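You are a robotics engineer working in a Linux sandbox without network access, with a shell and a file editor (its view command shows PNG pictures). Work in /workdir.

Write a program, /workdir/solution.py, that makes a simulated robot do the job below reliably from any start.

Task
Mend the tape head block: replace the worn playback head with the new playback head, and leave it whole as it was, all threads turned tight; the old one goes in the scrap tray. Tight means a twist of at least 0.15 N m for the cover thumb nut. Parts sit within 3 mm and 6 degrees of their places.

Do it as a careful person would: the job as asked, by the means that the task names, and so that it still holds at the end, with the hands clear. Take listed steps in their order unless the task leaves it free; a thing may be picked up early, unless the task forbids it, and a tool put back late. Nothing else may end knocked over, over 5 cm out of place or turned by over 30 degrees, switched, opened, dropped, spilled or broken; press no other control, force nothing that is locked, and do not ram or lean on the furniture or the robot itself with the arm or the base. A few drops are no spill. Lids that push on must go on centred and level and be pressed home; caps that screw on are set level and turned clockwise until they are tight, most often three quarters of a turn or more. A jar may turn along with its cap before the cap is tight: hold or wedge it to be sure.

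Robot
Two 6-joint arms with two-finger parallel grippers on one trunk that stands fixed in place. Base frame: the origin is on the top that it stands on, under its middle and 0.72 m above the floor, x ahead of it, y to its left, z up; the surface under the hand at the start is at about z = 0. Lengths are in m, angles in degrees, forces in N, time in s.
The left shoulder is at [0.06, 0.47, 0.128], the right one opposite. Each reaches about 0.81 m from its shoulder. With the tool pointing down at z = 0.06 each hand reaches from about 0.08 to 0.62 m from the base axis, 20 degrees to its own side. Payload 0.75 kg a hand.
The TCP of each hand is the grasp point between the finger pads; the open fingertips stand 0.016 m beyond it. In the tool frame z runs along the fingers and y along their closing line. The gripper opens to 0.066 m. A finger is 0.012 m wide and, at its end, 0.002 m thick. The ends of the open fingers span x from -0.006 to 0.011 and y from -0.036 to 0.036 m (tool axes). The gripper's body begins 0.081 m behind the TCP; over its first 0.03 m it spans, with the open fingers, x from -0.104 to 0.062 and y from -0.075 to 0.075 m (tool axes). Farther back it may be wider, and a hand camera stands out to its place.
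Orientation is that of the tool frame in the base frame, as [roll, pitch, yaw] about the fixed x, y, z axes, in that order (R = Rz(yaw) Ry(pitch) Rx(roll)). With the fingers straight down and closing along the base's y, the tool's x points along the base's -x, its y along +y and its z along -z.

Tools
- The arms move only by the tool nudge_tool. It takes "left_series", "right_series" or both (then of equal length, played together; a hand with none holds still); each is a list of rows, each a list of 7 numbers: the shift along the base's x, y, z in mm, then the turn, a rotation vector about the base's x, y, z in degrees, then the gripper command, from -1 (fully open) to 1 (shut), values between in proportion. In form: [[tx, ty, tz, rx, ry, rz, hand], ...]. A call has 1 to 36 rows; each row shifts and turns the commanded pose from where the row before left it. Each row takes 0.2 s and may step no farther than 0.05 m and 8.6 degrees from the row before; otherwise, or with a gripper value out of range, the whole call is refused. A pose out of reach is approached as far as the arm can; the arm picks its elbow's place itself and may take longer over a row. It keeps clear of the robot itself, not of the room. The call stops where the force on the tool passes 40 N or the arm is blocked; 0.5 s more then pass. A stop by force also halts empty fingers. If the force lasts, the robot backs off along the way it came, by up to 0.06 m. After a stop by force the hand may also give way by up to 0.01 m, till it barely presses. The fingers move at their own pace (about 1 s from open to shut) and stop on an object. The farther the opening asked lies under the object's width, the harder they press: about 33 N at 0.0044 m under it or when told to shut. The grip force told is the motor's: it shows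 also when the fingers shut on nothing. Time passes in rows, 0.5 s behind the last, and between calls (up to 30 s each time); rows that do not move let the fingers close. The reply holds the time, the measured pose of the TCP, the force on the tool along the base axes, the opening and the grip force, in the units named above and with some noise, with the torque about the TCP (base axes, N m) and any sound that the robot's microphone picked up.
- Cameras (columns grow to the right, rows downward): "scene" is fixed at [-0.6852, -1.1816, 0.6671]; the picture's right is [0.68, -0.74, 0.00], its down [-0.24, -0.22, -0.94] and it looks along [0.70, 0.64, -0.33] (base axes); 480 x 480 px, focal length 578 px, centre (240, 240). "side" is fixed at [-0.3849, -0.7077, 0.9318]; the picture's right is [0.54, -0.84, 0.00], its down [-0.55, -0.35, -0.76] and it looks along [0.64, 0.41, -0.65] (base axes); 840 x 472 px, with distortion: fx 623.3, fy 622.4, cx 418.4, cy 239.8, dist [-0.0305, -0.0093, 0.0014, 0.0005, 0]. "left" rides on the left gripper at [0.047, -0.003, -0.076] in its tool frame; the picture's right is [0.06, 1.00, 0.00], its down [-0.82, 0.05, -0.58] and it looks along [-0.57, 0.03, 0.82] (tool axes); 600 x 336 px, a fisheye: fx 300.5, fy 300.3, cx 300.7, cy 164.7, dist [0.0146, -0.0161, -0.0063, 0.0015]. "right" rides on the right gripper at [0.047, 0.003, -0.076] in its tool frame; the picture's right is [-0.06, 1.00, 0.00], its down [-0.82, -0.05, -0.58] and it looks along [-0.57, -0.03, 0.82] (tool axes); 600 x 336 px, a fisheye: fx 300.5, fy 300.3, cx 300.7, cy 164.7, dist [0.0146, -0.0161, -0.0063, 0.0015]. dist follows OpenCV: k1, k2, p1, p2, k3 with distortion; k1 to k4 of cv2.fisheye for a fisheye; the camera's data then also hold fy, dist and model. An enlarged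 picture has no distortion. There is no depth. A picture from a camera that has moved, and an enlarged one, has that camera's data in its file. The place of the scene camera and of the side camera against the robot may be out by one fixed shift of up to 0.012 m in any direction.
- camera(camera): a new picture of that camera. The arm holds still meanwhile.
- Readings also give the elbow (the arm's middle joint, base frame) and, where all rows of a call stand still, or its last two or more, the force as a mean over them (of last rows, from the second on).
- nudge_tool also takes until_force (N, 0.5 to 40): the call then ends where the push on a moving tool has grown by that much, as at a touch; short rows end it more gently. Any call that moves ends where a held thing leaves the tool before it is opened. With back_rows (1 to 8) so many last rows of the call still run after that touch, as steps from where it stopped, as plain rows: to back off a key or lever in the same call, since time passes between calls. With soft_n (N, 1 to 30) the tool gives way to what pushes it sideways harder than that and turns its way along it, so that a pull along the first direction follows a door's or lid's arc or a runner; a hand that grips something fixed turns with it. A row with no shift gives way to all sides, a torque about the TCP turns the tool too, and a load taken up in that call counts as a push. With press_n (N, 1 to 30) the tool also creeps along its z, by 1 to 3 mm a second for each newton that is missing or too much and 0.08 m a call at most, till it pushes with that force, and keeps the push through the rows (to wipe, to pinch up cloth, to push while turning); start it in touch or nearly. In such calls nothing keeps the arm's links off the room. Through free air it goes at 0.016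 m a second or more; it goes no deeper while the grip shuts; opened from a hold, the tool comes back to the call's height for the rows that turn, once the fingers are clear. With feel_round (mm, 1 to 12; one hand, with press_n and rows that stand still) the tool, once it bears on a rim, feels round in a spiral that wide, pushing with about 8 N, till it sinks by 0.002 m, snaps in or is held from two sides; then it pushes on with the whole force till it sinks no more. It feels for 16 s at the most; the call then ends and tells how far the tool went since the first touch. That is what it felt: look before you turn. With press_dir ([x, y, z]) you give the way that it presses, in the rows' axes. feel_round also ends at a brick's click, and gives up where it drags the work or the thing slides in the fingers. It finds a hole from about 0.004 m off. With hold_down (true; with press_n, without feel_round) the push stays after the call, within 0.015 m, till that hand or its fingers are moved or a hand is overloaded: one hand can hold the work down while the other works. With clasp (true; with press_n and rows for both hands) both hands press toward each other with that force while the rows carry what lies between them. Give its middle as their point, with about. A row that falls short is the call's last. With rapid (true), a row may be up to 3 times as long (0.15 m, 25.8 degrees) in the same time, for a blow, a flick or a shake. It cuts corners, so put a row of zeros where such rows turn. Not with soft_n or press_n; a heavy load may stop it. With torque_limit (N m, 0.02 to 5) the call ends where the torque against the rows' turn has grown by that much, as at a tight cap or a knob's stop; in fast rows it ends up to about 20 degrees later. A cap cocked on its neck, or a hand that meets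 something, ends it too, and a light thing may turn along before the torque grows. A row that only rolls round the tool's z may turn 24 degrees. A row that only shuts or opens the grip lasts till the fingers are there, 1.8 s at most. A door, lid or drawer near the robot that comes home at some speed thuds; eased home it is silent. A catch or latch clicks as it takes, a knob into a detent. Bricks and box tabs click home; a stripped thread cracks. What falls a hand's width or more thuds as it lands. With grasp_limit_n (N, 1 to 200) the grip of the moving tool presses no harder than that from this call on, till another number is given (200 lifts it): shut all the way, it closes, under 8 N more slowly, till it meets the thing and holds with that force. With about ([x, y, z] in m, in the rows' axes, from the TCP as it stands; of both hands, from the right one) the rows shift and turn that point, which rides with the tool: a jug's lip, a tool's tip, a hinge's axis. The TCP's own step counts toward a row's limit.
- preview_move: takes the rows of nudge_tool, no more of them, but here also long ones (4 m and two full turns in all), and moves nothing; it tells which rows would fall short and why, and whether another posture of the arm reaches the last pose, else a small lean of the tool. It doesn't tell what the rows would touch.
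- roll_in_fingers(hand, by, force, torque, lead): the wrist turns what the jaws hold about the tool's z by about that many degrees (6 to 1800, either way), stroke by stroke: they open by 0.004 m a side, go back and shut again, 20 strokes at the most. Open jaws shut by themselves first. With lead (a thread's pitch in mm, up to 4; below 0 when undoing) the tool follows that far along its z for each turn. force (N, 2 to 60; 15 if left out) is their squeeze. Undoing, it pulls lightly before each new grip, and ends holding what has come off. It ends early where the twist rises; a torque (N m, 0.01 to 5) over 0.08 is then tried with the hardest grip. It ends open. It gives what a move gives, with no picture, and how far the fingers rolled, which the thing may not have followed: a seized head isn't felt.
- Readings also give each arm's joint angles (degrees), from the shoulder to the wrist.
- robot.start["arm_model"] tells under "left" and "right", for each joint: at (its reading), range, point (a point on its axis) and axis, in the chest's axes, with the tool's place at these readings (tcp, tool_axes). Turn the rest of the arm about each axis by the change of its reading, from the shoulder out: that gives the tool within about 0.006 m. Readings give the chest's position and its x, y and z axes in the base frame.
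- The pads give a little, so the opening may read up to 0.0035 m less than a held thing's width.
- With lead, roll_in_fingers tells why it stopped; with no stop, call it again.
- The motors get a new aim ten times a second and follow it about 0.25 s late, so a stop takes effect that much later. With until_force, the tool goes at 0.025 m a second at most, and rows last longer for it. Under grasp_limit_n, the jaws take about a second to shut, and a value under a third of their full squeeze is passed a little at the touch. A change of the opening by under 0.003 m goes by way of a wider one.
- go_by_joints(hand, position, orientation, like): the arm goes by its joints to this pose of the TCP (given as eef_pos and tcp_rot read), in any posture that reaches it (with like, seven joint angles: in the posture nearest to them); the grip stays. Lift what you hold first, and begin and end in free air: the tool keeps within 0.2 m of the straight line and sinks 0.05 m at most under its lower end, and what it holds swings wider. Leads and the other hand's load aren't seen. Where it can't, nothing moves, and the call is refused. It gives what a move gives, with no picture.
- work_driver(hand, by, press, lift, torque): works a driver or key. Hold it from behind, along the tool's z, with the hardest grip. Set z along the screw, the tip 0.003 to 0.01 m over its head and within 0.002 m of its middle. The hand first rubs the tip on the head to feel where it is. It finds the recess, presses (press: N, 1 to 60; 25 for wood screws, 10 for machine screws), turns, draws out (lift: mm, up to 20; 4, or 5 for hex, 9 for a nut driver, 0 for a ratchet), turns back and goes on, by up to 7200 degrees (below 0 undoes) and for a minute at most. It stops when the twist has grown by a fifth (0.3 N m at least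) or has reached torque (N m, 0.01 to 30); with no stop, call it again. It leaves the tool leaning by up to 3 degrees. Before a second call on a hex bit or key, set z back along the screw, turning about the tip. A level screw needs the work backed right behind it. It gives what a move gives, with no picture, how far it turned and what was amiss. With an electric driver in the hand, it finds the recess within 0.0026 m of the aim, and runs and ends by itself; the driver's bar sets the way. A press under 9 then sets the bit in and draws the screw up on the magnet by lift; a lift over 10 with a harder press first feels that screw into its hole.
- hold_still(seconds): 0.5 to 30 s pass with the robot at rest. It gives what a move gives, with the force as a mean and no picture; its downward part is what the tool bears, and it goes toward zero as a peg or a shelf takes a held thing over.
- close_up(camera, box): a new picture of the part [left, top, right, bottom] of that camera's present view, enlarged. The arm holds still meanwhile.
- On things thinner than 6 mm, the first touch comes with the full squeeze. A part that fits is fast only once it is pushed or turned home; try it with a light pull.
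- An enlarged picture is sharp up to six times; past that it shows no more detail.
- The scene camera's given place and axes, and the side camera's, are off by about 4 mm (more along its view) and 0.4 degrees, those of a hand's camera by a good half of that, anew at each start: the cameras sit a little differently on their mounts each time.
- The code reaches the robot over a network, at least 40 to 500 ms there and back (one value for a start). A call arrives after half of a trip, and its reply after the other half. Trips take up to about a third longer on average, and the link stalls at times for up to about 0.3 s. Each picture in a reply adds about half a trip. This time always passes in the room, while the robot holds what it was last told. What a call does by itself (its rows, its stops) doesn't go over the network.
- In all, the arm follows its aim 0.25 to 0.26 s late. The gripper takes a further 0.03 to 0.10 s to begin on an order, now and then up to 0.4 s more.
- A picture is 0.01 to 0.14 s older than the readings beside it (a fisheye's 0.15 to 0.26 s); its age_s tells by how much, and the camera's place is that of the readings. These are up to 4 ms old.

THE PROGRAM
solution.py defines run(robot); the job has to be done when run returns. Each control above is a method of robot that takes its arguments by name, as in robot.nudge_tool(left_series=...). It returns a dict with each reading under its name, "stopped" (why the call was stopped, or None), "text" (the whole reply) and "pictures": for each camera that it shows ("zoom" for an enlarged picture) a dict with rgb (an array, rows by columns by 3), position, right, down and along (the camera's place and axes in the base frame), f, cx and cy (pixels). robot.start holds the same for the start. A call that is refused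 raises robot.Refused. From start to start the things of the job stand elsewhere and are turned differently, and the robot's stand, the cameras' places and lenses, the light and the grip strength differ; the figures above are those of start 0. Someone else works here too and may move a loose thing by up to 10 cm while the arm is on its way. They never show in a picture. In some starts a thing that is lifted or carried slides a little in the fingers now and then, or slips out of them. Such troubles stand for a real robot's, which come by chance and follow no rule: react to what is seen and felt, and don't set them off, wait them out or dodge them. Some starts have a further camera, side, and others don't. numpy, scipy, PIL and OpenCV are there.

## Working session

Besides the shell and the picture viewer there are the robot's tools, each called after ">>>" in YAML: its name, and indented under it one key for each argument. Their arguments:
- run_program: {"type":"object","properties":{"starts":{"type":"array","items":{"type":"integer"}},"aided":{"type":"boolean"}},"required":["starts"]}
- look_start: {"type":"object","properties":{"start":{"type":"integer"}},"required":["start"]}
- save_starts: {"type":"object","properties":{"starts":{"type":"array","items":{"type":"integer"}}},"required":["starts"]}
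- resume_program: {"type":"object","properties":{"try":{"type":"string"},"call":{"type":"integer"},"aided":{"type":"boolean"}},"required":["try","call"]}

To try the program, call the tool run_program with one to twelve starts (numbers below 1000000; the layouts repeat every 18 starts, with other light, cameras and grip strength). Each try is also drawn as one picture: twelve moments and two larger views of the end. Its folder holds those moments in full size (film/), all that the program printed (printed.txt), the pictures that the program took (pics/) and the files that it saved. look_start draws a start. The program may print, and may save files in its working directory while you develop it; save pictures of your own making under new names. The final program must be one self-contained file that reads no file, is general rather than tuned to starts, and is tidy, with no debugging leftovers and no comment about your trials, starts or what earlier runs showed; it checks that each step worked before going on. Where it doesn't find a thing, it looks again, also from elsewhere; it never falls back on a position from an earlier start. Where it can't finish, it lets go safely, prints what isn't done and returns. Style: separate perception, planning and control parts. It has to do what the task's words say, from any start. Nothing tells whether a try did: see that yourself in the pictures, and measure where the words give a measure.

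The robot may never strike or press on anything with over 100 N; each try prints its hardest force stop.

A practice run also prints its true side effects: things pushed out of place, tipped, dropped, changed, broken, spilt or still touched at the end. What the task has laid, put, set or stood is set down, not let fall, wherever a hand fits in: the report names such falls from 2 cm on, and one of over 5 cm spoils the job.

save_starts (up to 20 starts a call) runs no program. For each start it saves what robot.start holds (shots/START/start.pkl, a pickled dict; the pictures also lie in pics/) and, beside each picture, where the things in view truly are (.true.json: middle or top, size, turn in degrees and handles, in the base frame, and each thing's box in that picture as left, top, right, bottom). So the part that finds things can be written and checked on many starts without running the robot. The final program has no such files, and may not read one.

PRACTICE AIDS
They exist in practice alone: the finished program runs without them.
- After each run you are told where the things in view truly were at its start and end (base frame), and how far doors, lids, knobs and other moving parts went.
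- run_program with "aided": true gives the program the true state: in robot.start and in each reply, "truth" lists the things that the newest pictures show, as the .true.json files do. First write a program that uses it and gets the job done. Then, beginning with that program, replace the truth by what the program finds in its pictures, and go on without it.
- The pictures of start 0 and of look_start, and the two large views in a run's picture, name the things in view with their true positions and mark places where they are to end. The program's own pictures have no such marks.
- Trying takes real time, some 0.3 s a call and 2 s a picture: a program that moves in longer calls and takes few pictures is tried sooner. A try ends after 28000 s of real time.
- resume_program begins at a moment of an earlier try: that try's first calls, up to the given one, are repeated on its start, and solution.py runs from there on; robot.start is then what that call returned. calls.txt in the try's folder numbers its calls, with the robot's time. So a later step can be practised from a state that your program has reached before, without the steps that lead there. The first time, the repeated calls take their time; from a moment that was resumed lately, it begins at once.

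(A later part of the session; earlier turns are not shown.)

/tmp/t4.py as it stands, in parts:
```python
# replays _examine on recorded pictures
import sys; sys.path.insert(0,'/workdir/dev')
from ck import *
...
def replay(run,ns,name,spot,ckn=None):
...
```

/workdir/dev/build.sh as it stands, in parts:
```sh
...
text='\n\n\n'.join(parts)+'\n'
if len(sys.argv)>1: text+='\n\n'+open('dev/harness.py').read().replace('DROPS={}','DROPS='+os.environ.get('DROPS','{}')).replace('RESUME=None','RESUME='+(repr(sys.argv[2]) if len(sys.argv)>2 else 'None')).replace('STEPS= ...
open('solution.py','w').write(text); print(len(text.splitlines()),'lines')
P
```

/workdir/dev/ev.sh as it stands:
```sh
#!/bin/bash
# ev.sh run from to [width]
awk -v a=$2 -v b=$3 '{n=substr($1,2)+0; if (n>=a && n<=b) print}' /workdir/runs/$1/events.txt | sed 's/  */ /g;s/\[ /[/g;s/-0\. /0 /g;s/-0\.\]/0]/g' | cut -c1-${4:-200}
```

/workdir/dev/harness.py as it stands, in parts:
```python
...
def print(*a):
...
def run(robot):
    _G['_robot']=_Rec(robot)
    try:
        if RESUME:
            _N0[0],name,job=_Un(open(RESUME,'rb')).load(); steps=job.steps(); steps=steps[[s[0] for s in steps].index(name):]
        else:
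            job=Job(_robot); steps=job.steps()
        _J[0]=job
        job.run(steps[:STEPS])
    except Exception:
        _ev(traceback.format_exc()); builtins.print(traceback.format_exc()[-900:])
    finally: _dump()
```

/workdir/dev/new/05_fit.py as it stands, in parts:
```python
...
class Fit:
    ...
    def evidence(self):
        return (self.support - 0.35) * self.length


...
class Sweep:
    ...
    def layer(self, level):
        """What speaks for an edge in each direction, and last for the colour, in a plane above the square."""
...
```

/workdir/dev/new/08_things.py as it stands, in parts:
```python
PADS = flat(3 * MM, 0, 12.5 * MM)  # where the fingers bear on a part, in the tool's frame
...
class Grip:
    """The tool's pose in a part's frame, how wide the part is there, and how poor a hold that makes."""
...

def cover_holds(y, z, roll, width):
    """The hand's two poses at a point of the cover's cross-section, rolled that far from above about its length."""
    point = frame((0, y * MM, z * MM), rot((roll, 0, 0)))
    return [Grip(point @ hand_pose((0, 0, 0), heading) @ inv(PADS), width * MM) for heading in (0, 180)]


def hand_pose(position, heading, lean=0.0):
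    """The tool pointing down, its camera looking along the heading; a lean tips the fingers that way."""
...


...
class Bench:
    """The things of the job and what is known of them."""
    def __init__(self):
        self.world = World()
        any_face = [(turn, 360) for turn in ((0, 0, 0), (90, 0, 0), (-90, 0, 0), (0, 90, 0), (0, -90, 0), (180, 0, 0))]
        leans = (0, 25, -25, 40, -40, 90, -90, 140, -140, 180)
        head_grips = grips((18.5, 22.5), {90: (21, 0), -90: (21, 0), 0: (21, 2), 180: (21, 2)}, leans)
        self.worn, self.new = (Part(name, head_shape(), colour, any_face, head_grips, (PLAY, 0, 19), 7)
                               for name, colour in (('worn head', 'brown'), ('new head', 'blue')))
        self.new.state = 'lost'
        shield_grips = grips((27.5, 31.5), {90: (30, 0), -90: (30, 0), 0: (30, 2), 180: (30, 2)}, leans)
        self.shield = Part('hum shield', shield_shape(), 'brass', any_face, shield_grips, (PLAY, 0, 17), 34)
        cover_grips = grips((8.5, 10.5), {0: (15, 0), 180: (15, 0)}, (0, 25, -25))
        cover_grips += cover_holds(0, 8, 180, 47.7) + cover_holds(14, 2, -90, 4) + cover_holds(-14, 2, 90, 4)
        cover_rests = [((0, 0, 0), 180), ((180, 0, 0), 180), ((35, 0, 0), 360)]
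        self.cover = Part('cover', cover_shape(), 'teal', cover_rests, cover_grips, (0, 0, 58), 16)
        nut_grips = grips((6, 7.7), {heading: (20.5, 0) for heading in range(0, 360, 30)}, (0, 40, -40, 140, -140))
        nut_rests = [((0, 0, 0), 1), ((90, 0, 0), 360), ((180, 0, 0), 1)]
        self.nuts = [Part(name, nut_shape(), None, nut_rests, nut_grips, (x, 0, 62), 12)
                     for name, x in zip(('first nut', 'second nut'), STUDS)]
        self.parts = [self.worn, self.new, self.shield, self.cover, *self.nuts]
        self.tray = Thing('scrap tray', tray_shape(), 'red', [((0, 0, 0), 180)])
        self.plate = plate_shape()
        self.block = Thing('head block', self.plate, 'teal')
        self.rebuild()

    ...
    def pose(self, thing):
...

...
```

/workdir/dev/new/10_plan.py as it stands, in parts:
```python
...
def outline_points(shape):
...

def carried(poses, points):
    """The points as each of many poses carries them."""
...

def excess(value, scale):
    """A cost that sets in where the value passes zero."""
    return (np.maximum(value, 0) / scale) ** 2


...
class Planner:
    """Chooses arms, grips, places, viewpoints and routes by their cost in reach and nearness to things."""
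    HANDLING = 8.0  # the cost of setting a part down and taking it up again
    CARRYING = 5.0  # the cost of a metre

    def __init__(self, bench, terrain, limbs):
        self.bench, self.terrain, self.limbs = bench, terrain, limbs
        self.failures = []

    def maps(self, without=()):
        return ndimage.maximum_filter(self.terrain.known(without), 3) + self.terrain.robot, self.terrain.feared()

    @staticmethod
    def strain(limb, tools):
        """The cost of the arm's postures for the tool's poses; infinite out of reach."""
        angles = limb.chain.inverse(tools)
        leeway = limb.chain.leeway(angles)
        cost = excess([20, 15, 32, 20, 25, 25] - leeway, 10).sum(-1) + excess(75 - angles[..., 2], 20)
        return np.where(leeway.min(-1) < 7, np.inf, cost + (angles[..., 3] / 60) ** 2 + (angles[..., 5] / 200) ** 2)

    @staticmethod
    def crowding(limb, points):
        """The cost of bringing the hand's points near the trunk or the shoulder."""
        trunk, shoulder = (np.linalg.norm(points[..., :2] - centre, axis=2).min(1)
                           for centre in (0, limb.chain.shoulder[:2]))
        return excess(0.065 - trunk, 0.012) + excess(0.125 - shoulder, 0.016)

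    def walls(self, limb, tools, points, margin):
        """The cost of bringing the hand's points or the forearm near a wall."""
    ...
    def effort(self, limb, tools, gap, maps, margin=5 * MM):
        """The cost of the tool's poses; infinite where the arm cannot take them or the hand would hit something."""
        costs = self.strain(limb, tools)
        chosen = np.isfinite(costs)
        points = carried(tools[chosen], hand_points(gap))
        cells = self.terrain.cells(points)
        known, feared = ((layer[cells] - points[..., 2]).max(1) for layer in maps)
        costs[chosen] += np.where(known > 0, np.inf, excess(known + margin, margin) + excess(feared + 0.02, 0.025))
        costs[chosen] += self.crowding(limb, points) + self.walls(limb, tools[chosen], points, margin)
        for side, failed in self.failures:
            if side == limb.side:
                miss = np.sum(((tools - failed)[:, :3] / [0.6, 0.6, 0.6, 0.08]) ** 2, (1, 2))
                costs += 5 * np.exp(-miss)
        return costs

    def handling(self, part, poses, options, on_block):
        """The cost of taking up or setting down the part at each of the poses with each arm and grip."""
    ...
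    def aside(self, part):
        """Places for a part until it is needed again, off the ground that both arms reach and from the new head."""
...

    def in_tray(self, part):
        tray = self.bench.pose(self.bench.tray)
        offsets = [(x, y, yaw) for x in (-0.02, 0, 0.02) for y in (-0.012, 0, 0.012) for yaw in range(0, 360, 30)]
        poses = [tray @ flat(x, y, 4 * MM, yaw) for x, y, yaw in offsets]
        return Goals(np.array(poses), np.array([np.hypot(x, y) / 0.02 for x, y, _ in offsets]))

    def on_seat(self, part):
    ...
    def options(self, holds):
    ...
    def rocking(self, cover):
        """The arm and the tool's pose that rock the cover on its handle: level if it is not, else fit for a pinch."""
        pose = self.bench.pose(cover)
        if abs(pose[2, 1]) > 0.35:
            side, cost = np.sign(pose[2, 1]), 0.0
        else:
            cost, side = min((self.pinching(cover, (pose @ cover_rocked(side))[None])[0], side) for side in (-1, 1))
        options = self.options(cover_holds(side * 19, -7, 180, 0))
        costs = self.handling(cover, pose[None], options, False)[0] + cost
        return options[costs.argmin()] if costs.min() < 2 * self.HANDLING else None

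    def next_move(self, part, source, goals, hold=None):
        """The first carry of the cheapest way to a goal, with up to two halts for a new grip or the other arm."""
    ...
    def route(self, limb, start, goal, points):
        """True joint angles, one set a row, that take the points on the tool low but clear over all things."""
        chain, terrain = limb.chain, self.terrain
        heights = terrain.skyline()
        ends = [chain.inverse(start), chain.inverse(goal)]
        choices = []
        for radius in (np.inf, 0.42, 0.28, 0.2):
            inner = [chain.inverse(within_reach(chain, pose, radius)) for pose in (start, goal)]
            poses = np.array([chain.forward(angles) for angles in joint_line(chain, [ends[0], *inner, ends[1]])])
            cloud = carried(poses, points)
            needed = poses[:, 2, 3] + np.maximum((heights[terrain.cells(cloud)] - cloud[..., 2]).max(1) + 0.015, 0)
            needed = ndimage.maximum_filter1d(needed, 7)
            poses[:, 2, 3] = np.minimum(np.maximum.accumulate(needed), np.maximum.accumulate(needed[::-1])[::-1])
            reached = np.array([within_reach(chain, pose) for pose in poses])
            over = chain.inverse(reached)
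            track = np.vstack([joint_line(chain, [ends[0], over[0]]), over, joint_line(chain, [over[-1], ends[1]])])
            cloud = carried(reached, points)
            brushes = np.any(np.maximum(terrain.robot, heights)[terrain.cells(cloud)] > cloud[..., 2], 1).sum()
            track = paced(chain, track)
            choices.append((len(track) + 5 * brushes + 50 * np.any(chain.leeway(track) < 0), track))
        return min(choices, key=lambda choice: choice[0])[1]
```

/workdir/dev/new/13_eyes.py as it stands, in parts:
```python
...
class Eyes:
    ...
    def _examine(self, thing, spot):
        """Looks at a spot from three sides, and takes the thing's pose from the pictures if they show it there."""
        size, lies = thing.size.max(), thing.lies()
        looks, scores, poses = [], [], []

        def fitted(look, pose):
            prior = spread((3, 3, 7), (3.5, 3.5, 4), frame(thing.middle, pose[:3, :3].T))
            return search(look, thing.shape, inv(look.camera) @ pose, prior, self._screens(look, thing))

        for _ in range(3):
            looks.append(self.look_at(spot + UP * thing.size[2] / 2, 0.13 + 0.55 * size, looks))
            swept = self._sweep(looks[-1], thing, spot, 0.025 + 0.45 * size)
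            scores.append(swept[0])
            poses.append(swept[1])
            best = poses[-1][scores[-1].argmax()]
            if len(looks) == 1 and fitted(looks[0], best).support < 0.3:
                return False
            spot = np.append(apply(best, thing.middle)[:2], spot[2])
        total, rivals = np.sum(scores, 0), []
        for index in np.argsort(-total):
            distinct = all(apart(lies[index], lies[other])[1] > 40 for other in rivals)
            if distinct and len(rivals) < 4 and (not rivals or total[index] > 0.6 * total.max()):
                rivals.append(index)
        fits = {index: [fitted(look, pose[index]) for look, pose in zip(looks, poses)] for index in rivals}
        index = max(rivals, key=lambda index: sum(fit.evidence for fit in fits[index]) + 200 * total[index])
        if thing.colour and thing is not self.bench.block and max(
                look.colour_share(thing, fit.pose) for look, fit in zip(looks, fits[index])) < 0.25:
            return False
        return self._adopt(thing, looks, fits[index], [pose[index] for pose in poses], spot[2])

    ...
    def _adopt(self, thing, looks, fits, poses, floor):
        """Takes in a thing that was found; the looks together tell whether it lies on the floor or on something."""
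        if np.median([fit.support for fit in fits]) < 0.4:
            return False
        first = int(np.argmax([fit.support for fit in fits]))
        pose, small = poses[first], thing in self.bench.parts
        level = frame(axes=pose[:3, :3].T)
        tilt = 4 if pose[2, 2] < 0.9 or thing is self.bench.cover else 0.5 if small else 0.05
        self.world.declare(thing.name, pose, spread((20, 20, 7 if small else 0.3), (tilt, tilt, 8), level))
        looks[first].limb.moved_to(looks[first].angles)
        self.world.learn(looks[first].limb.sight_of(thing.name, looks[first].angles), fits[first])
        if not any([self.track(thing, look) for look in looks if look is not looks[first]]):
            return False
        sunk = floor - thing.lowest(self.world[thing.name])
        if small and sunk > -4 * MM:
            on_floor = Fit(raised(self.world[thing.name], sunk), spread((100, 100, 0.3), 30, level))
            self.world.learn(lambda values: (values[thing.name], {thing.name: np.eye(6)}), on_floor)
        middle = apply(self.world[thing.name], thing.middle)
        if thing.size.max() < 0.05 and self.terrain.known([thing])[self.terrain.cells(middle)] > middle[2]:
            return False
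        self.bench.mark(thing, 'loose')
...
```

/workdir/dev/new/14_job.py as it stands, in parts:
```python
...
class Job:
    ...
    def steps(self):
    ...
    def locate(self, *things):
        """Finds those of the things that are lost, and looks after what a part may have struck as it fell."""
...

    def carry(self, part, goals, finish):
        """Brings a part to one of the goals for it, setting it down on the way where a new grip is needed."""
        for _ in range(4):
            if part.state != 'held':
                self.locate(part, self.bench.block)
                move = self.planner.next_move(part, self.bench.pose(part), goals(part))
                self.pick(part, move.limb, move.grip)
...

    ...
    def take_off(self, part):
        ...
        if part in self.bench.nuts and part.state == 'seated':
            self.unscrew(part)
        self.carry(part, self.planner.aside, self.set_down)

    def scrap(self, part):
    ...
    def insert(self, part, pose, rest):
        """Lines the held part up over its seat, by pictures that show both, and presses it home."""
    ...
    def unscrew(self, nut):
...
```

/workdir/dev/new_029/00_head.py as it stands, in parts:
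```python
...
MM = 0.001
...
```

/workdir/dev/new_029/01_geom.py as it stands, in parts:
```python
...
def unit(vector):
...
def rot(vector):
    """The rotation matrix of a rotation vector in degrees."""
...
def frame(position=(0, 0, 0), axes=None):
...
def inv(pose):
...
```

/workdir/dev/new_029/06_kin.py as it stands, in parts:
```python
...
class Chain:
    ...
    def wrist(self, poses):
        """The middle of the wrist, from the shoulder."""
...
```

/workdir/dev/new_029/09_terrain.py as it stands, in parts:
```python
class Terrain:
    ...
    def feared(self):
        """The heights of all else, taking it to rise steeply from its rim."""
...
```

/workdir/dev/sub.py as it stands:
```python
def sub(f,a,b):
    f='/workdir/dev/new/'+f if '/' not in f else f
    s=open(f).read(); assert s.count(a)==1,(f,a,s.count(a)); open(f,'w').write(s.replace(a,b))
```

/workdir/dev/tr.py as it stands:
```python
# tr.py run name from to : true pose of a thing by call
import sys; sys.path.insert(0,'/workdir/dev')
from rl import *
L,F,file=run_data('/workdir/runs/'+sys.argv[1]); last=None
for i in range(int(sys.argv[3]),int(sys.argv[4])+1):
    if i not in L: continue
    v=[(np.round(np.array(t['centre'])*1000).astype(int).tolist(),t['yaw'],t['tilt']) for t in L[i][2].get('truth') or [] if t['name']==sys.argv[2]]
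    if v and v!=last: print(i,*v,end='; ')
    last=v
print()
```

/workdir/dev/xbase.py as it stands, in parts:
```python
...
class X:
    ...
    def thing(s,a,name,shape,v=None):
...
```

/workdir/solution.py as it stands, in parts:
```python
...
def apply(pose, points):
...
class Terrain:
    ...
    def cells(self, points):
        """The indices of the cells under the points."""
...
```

```bash
cd /workdir; cp -r dev/new dev/new_031; cat > /tmp/e3.py <<'P'
import sys; sys.path.insert(0,'/workdir/dev')
from sub import sub
sub('05_fit.py',"(self.support - 0.35) * self.length","(self.support - 0.45) * self.length")
sub('13_eyes.py',"len(rivals) < 4","len(rivals) < 8")
sub('13_eyes.py',"+ 200 * total[index]","+ 150 * total[index]")
sub('13_eyes.py',"for fit in fits]) < 0.4:","for fit in fits]) < (0.4 if thing.colour else 0.48):")
sub('08_things.py','''def cover_holds(y, z, roll, width):
    """The hand's two poses at a point of the cover's cross-section, rolled that far from above about its length."""
    point = frame((0, y * MM, z * MM), rot((roll, 0, 0)))
    return [Grip(point @ hand_pose((0, 0, 0), heading) @ inv(PADS), width * MM) for heading in (0, 180)]
''','''def cover_holds(point, roll, width):
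    """The hand's two poses at a point of the cover, rolled that far from above about the cover's length."""
    pads = frame(np.array(point) * MM, rot((roll, 0, 0)))
    return [Grip(pads @ hand_pose((0, 0, 0), heading) @ inv(PADS), width * MM, abs(point[0]) / 2)
            for heading in (0, 180)]
''')
sub('08_things.py','''        cover_grips += cover_holds(0, 8, 180, 47.7) + cover_holds(14, 2, -90, 4) + cover_holds(-14, 2, 90, 4)
''','''        for x in (0, -24, 24):
            cover_grips += cover_holds((x, 0, 8), 180, 47.7)
            cover_grips += cover_holds((x, 14, 2), -90, 4) + cover_holds((x, -14, 2), 90, 4)
''')
sub('10_plan.py',"cover_holds(side * 19, -7, 180, 0)","cover_holds((0, side * 19, -7), 180, 0)")
sub('10_plan.py','''        return ndimage.maximum_filter(self.terrain.known(without), 3) + self.terrain.robot, self.terrain.feared()
''','''        """The heights of what is known, the same grown by a cell, and those of what is feared."""
        known = self.terrain.known(without) + self.terrain.robot
        return known, ndimage.maximum_filter(known, 3), self.terrain.feared()
''')
sub('10_plan.py','''        known, feared = ((layer[cells] - points[..., 2]).max(1) for layer in maps)
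        costs[chosen] += np.where(known > 0, np.inf, excess(known + margin, margin) + excess(feared + 0.02, 0.025))
        costs[chosen] += self.crowding(limb, points) + self.walls(limb, tools[chosen], points, margin)
''','''        known, near, feared = ((layer[cells] - points[..., 2]).max(1) for layer in maps)
        costs[chosen] += np.select([known > 0, near > 0], [np.inf, 30], excess(near + margin, margin))
        costs[chosen] += excess(feared + 0.02, 0.025) + self.walls(limb, tools[chosen], points, margin)
        costs[chosen] += excess(0.06 + margin - nearest(points, (0, 0)), 0.012)
        costs[chosen] += excess(self.ELBOW_ROOM + margin - nearest(points, limb.chain.shoulder), 0.011)
''')
sub('10_plan.py','''    @staticmethod
    def crowding(limb, points):
        """The cost of bringing the hand's points near the trunk or the shoulder."""
        trunk, shoulder = (np.linalg.norm(points[..., :2] - centre, axis=2).min(1)
                           for centre in (0, limb.chain.shoulder[:2]))
        return excess(0.065 - trunk, 0.012) + excess(0.125 - shoulder, 0.016)

''','')
sub('10_plan.py','''def excess(value''','''def nearest(clouds, point):
    """How near each cloud of points comes to the upright line through a point."""
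    return np.linalg.norm(clouds[..., :2] - point[:2], axis=2).min(1)


def excess(value''')
sub('10_plan.py','''    CARRYING = 5.0  # the cost of a metre
''','''    CARRYING = 5.0  # the cost of a metre
    ELBOW_ROOM = 0.125  # how far the hand has to stay from the axis of its own shoulder
''')
sub('10_plan.py','''            cloud = carried(poses, points)
            needed''','''            crowded = np.maximum(self.ELBOW_ROOM - nearest(carried(poses, points), chain.shoulder), 0)
            poses[:, :2, 3] += unit(chain.wrist(poses)[:, :2]) * ndimage.maximum_filter1d(crowded, 5)[:, None]
            cloud = carried(poses, points)
            needed''')
P
python /tmp/e3.py; sed -i 's/ELBOW_ROOM/SHOULDER_ROOM/g' dev/new/10_plan.py; cat > /tmp/t9.py <<'P'
import sys; sys.path.insert(0,'/workdir/dev'); sys.path.insert(0,'/tmp')
from t4 import *
job=replay('031_start213',[166,168,170],'cover',[134,-282,0]); b=job.bench; c=b.cover; P=job.planner
print(P.handling(c,b.pose(c)[None],P.options(c.grips),False))
t=time.time(); m=P.next_move(c,b.pose(c),P.aside(c)); print(m.limb.side,m.grip.pose,m.pose,m.final,time.time()-t)
job=replay('031_start209',[350,353,355],'shield',[244,-435,0]); b=job.bench; c=b.shield; P=job.planner
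print(P.handling(c,b.pose(c)[None],P.options(c.grips),False)[0,40:])
t=time.time(); m=P.next_move(c,b.pose(c),P.on_seat(c)); print(m.limb.side,m.grip.pose,m.pose,m.final,time.time()-t)
P
python /tmp/t9.py; python /tmp/t4.py | cut -c1-120
```

```text
031_start213 [166, 168, 170] True [ 154.3 -148.5   40.4] [ 0.19 -0.88  0.43] 0.78/200 0.70/210 0.85/128 0.75/167 0.78/169 0.74/132 0.78/200 0.73/211
[[  inf   inf   inf   inf   inf   inf   inf   inf   inf   inf   inf   inf   inf   inf   inf   inf   inf   inf   inf   inf   inf   inf   inf   inf   inf   inf   inf   inf   inf   inf   inf   inf
    inf   inf   inf   inf   inf   inf   inf   inf  7.12  7.77   inf   inf   inf   inf 37.1    inf]]
s/030_start3 [103, 105, 107] True [ 470.8 -116.2   15.1] [-0.    0.01 -1.  ] 0.65/56 0.65/56 0.71/56 0.74/46 0.54/56 0.6
s/030_start3 [636, 638, 640] True [329.4  -0.3  10.5] [0. 1. 0.] 0.51/53 0.51/53 0.50/54 0.63/33 0.26/55 0.41/49 0.38/68
030_start116 [597, 599, 601] True [247.1  -7.5  10.5] [-0.    1.    0.01] 0.49/56 0.49/56 0.53/52 0.67/36 0.42/34 0.45/5
030_start116 [832, 834, 836] False [0. 0. 0.] [0. 0. 1.] 0.51/52 0.48/50 0.43/35 0.32/51 0.51/52 0.38/38 0.29/51
s/030_start3 [888, 890, 892] False [0. 0. 0.] [0. 0. 1.] 0.47/22 0.70/20 0.77/18 0.00/0 0.47/22 0.30/48 0.22/63 0.39/19 
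/030_start14 [96] more [0. 0. 0.] [0. 0. 1.] 0.51/55
/030_start14 [146, 148, 150] False [0. 0. 0.] [0. 0. 1.] 0.41/18 0.18/25 0.94/9 0.16/48
s/030_start9 [177, 179, 181] True [ 194.6 -132.8   18.1] [-0.01 -0.   -1.  ] 0.72/230 0.70/213 0.76/228 0.87/179 0.84/16
[inf] ('right', array([ 0.  , -0.02, -0.02])) 0.12175750732421875
/030_start10 [168, 170, 172] True [219.2  22.5  18.7] [-0.    0.65 -0.76] 0.55/235 0.59/262 0.72/241 0.64/193 0.74/231 0
[inf] ('left', array([ 0.  ,  0.02, -0.02])) 0.06135058403015137
029_start116 [167, 169, 171] True [ 252.2 -108.9    0.1] [0.   0.01 1.  ] 0.70/247 0.83/209 0.88/247 0.81/187 0.84/160 0
[inf] None 0.09955716133117676Traceback (most recent call last):
  File "/tmp/t9.py", line 5, in <module>
    t=time.time(); m=P.next_move(c,b.pose(c),P.aside(c)); print(m.limb.side,m.grip.pose,m.pose,m.final,time.time()-t)
                     ~~~~~~~~~~~^^^^^^^^^^^^^^^^^^^^^^^^
  File "/workdir/dev/new/10_plan.py", line 226, in next_move
    raise Trouble(f'no arm can take the {part.name} to its place')
nlib.Trouble: no arm can take the cover to its place
```

```bash
cd /workdir; python - <<'P'
import sys; sys.path.insert(0,'/workdir/dev')
from sub import sub
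sub('08_things.py',"cover_rests = [((0, 0, 0), 180), ((180, 0, 0), 180), ((35, 0, 0), 360)]","cover_rests = [((roll, 0, 0), 180) for roll in (0, 180, 35, -35)]")
P
python /tmp/t9.py
```

```text
031_start213 [166, 168, 170] True [ 154.3 -148.5   40.4] [ 0.19 -0.88  0.43] 0.78/200 0.70/210 0.85/128 0.75/167 0.78/169 0.74/132 0.78/200 0.73/211
[[  inf   inf   inf   inf   inf   inf   inf   inf   inf   inf   inf   inf   inf   inf   inf   inf   inf   inf   inf   inf   inf   inf   inf   inf   inf   inf   inf   inf   inf   inf   inf   inf
    inf   inf   inf   inf   inf   inf   inf   inf  7.12  7.77   inf   inf   inf   inf 37.1    inf]]Traceback (most recent call last):
  File "/tmp/t9.py", line 5, in <module>
    t=time.time(); m=P.next_move(c,b.pose(c),P.aside(c)); print(m.limb.side,m.grip.pose,m.pose,m.final,time.time()-t)
                     ~~~~~~~~~~~^^^^^^^^^^^^^^^^^^^^^^^^
  File "/workdir/dev/new/10_plan.py", line 226, in next_move
    raise Trouble(f'no arm can take the {part.name} to its place')
nlib.Trouble: no arm can take the cover to its place
```

```bash
cd /workdir; sed -i 's/for roll in (0, 180, 35, -35)/for roll in (0, 180, 40, -40)/' dev/new/08_things.py; python /tmp/t9.py
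```

```text
031_start213 [166, 168, 170] True [ 154.3 -148.5   40.4] [ 0.19 -0.88  0.43] 0.78/200 0.70/210 0.85/128 0.75/167 0.78/169 0.74/132 0.78/200 0.73/211
[[  inf   inf   inf   inf   inf   inf   inf   inf   inf   inf   inf   inf   inf   inf   inf   inf   inf   inf   inf   inf   inf   inf   inf   inf   inf   inf   inf   inf   inf   inf   inf   inf
    inf   inf   inf   inf   inf   inf   inf   inf  7.12  7.77   inf   inf   inf   inf 37.1    inf]]
right [[-1.    0.    0.   -0.02]
 [ 0.    0.    1.   -0.03]
 [ 0.    1.   -0.    0.  ]
 [ 0.    0.    0.    1.  ]] [[ 0.87  0.38  0.32  0.44]
 [-0.5   0.66  0.56  0.17]
 [ 0.   -0.64  0.77  0.02]
 [ 0.    0.    0.    1.  ]] False 1.2886908054351807
031_start209 [350, 353, 355] True [ 244.6 -433.8   -0.4] [ 0. -0.  1.] 0.66/162 0.66/162 0.47/116 0.66/81 0.70/130 0.47/116 0.53/105 0.70/130 0.45/112 0.53/103 0.55/173 0.47/116 0.66/81 0.82/123 0.93/49 0.79/56 0.84/91 0.93/49 0.62/80 0.84/91 0.93/49 0.59/79 0.62/135 0.93/49 0.79/56 0.79/123 0.51/57 0.77/56
[14.78   inf   inf   inf   inf   inf   inf   inf   inf   inf  7.76 34.01   inf   inf   inf   inf   inf   inf   inf   inf  7.59 15.22 16.05   inf 19.73   inf   inf   inf   inf   inf  7.23 14.32   inf
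 19.93   inf   inf   inf   inf   inf   inf]
right [[-0.    1.    0.    0.  ]
 [ 1.    0.    0.   -0.  ]
 [ 0.    0.   -1.    0.04]
 [ 0.    0.    0.    1.  ]] [[-0.16  0.99 -0.    0.19]
 [-0.99 -0.16 -0.   -0.08]
 [-0.    0.    1.    0.02]
 [ 0.    0.    0.    1.  ]] True 0.11472940444946289
```

```bash
cd /workdir; python - <<'P'
s=open('dev/harness.py').read()
s=s.replace("""; steps=job.steps(); steps=steps[[s[0] for s in steps].index(name):]
""","""; steps=job.steps(); steps=steps[[s[0] for s in steps].index(name):]
            for a,c in zip(job.bench.parts,Bench().parts): a.shape,a.rests,a.grips=c.shape,c.rests,c.grips
            job.link.readings=robot.start; b=job.bench; exec(PATCH)
""").replace("DROPS={}\n","DROPS={}\nPATCH=''\n")
open('dev/harness.py','w').write(s)
s=open('dev/build.sh').read()
s=s.replace(".replace('RESUME=None'",".replace(\"PATCH=''\",'PATCH='+repr(os.environ.get('PATCH',''))).replace('RESUME=None'")
open('dev/build.sh','w').write(s)
P
sed -n 158,168p runs/031_start213/calls.txt; ls runs/031_start213/ck_*; PATCH="_N0[0]=164; b.lose(b.cover,flat(0.134,-0.282,0.1)); job.hands.arm.reset_aim()" dev/build.sh dev /workdir/runs/031_start213/ck_152.pkl 2
```

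```text
158 458.1 s nudge_tool
159 460.1 s nudge_tool
160 460.2 s close_up
161 463.2 s nudge_tool
162 464.0 s go_by_joints
163 465.1 s nudge_tool
164 467.1 s nudge_tool
165 468.9 s nudge_tool
166 469.0 s close_up
167 474.9 s nudge_tool
168 475.0 s close_up
runs/031_start213/ck_101.pkl
runs/031_start213/ck_152.pkl
runs/031_start213/ck_35.pkl
runs/031_start213/ck_42.pkl
runs/031_start213/ck_49.pkl
2410 lines
```

>>> resume_program:
  try: "031_start213"
  call: 164
  aided: true

```text
start 213: the program ran to its end; ended at 621 s after 74 calls; force stops 0; side effects: none; picture: runs/032_start213/film.png
truly, at the start (base frame, m): head block plate middle [0.193, -0.057, 0.037], turned -106.0 degrees; tape guide middle [0.176, 0.031, 0.032], turned -106.0 degrees; tape guide middle [0.131, -0.123, 0.032], turned -106.0 degrees; hum shield middle [0.18, -0.103, 0.037], turned -106.0 degrees; head cover middle [0.193, -0.057, 0.067], turned -106.0 degrees; erase head middle [0.206, -0.011, 0.035], turned -106.0 degrees; record head middle [0.193, -0.057, 0.035], turned -106.0 degrees; playback head middle [0.36, -0.146, 0.016], turned 159.0 degrees; cover thumb nut middle [0.218, 0.027, 0.069], turned -106.0 degrees; cover thumb nut middle [0.168, -0.142, 0.069], turned -106.0 degrees; worn playback head middle [0.18, -0.103, 0.035], turned -106.0 degrees; scrap top [0.212, 0.181, 0.004], turned -92.0 degrees; spare head board middle [0.248, -0.261, 0.009], turned -116.0 degrees; scrap tray middle [0.212, 0.181, 0.011], turned -92.0 degrees; head block leaflet middle [0.476, -0.407, 0.133], turned -81.0 degrees
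truly, at the end (base frame, m): head block plate middle [0.193, -0.057, 0.037], turned -106.0 degrees; tape guide middle [0.176, 0.031, 0.032], turned -106.0 degrees; tape guide middle [0.131, -0.122, 0.032], turned -106.0 degrees; hum shield middle [0.121, -0.296, 0.02], turned 0.0 degrees; head cover middle [0.442, 0.21, 0.009], turned 151.0 degrees; erase head middle [0.206, -0.011, 0.035], turned -106.0 degrees; record head middle [0.193, -0.057, 0.035], turned -106.0 degrees; playback head middle [0.36, -0.146, 0.016], turned 159.0 degrees; cover thumb nut middle [0.368, 0.136, 0.008], turned -3.0 degrees; cover thumb nut middle [0.12, -0.225, 0.008], turned -10.0 degrees; worn playback head middle [0.18, -0.103, 0.035], turned -106.0 degrees; scrap top [0.212, 0.181, 0.004], turned -92.0 degrees; head block leaflet middle [0.476, -0.407, 0.133], turned -81.0 degrees; spare head board middle [0.248, -0.261, 0.009], turned -116.0 degrees; scrap tray middle [0.212, 0.181, 0.011], turned -92.0 degrees
#237 The head block is mended.
```

```bash
cd /workdir; dev/ev.sh 032_start213 164 215 200 | grep -v "swing\|settle\|fits"; python dev/tr.py 032_start213 "head cover" 164 215
```

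```text
#165 t468 STEP take off the cover cpu1
#167 t470 bycolour 0.65 [150.7 -160.1 67.9] [63.9 1.8 -96.2]
#169 t474 bycolour 0.77 [156.1 -142.1 39. ] [57.6 11.6 -95.3]
#171 t483 bycolour 0.60 [155.8 -141.9 40.4] [57.5 11.3 -95.3]
#171 t483 see cover r True 0.79/197[-0.2 0.3 -0.6][1.4 -0.1 -0.6] [154.3 -143. 41.2] yaw-95 up0.45
#171 t483 see cover r True 0.76/229[0.2 -0.2 0.4][0.2 -0.1 0.1] [154.1 -143.2 41. ] yaw-95 up0.45
#171 t483 examine cover [134. -282. 0.] True [154.1 -143.2 40.9] yaw-95 up0.45 [62.8 11.7 -95.5] cpu6
#173 t490 see second nut r True 0.92/49[0.6 0.7 0. ][0 0 0] [121. -223.4 0 ] yaw-90 up1.00
#173 t490 review second nut loose
#173 t490 plan cover right halt [443.3 170.8 15. ] yaw150 up0.77 grip z [0. -1. 0] q [61. 57. 47. -2. 25. 92.] cpu1.2
#175 t494 see cover r True 0.85/156[0.1 0.5 -0.5][-0.1 -0.1 0 ] [154.2 -143.2 40.9] yaw-95 up0.45
#177 t497 see cover r True 0.73/146[0.1 0.3 0.2][0 0 0] [154. -143.2 40.9] yaw-95 up0.45
#181 t503 closed cover 0.0034 33.0
#183 t505 see held r True 0.67/119[0.2 0.3 -0.1][0.1 -0.1 0. ] [-22. -2.1 25.5] yaw0 up0.00
#183 t505 plan cover right halt [443.3 170.8 15. ] yaw150 up0.77 grip z [0. -1. 0.] q [61. 58. 47. -1. 25. 92.] cpu1.0
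#185 t512 see held r True 0.74/121[0.1 0.2 -0.2][-0.1 0.1 0. ] [-22. -2.2 25.4] yaw0 up0.00
#189 t518 descend 0.0 1.6,1.2,3.1 1.1,-0.9,-0.7 0.7,0.6,-0.9 F [-2, 0, 0]
#193 t525 bycolour 0.81 [442. 169.9 0. ] [-3.3 0.2 148.3]
#196 t537 bycolour 0.69 [442.9 171.4 0. ] [2.7 0.4 -30.7]
#198 t542 bycolour 0.67 [442.8 172.6 0. ] [-0.3 0 148.6]
#198 t542 see cover r True 0.87/235[0.4 0.2 -1.3][0 0 0.] [443.9 172.4 -0.6] yaw149 up1.00
#198 t542 see cover l True 0.74/258[0.3 0. 0.3][0.1 0 0.1] [443.8 172.3 -0.7] yaw149 up1.00
#198 t542 examine cover [446.6 177.2 0. ] True [443.7 172.4 -0.4] yaw149 up1.00 [-0.1 0. 148.8] cpu8
#200 t548 see first nut l True 0.77/49[1. -0.2 -0.5][0. 0 0.] [372.1 134.1 0. ] yaw-90 up1.00
#200 t548 review first nut loose
#200 t548 plan cover left final [444. 208. 0.] yaw150 up1.00 grip z [0. 0. -1.] q [-34. 30. 87. 0. 63. -4.] cpu0.2
#202 t552 see cover l True 0.74/182[0.2 -0.3 0.9][-0.1 0.1 0.1] [443.7 172.8 -0.3] yaw149 up1.00
#204 t554 see cover l True 0.76/154[0.3 -0.2 0.4][0.1 0.1 0 ] [443.6 173. -0.3] yaw149 up1.00
#206 t558 closed cover 0.0153 33.4
#208 t560 see held l True 0.78/113[0.2 0.1 0.4][0. -0.3 -0.4] [2.8 -0.1 20.4] yaw0 up-1.00
#208 t560 plan cover left final [444. 208. 0.] yaw150 up1.00 grip z [0 0 -1.] q [-34. 30. 88. 0. 62. -5.] cpu0.1
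#210 t562 see held l True 0.77/113[0.1 0. 0. ][0 0. 0] [2.9 -0.1 20.4] yaw0 up-1.00
#214 t568 descend 0.0 1.5,-0.6,6.4 0.5,0.1,0.4 -1.4,-0.3,0.2 F [1, 9, 9]
165 ([145, -143, 45], -95.0, 63); 182 ([146, -143, 66], -95.0, 63); 184 ([441, 180, 56], 151.0, 40); 186 ([441, 179, 26], 151.0, 40); 187 ([442, 181, 22], 151.0, 40); 188 ([442, 181, 24], 150.0, 39); 189 ([443, 181, 23], 150.0, 39); 190 ([442, 180, 20], 150.0, 30); 191 ([440, 176, 9], 149.0, 0); 206 ([439, 176, 9], 149.0, 0); 207 ([438, 176, 28], 149.0, 0); 209 ([439, 210, 41], 151.0, 0); 211 ([438, 212, 15], 151.0, 0); 212 ([440, 212, 9], 151.0, 0); 213 ([441, 210, 9], 151.0, 0); 214 ([442, 210, 9], 151.0, 0); 
```

```bash
cd /workdir; cat > /tmp/e4.py <<'P'
import sys; sys.path.insert(0,'/workdir/dev')
from sub import sub
sub('10_plan.py','''    def in_tray(self, part):''','''    def lies_well(self, part):
        """Whether a part stands upright on the table with room around it."""
        if part.state != 'loose':
            return False
        pose = self.bench.pose(part)
        room = self.terrain.room([part])[self.terrain.cells(apply(pose, outline_points(part.shape)))].min()
        return pose[2, 2] > 0.98 and pose[2, 3] < 4 * MM and room > 0.025

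    def in_tray(self, part):''')
sub('14_job.py','''    def carry(self, part, goals, finish):
        """Brings a part to one of the goals for it, setting it down on the way where a new grip is needed."""
        for _ in range(4):
            if part.state != 'held':
                self.locate(part, self.bench.block)
''','''    def carry(self, part, goals, finish, done=lambda part: False):
        """Brings a part to one of the goals for it, setting it down on the way where a new grip is needed."""
        for _ in range(4):
            if part.state != 'held':
                self.locate(part, self.bench.block)
                if done(part):
                    return None
''')
sub('14_job.py','''            self.unscrew(part)
        self.carry(part, self.planner.aside, self.set_down)
''','''            self.unscrew(part)
        self.carry(part, self.planner.aside, self.set_down, self.planner.lies_well)
''')
P
python /tmp/e4.py; DROPS="{'cover':(0.85,3),'shield':(0.5,1),'nut':(0.4,1)}" dev/build.sh dev '' 8; grep -n "^RESUME\|^STEPS\|^DROPS" solution.py
```

```text
2420 lines
2315:RESUME=''
2316:STEPS=8
2317:DROPS={'cover':(0.85,3),'shield':(0.5,1),'nut':(0.4,1)}
```

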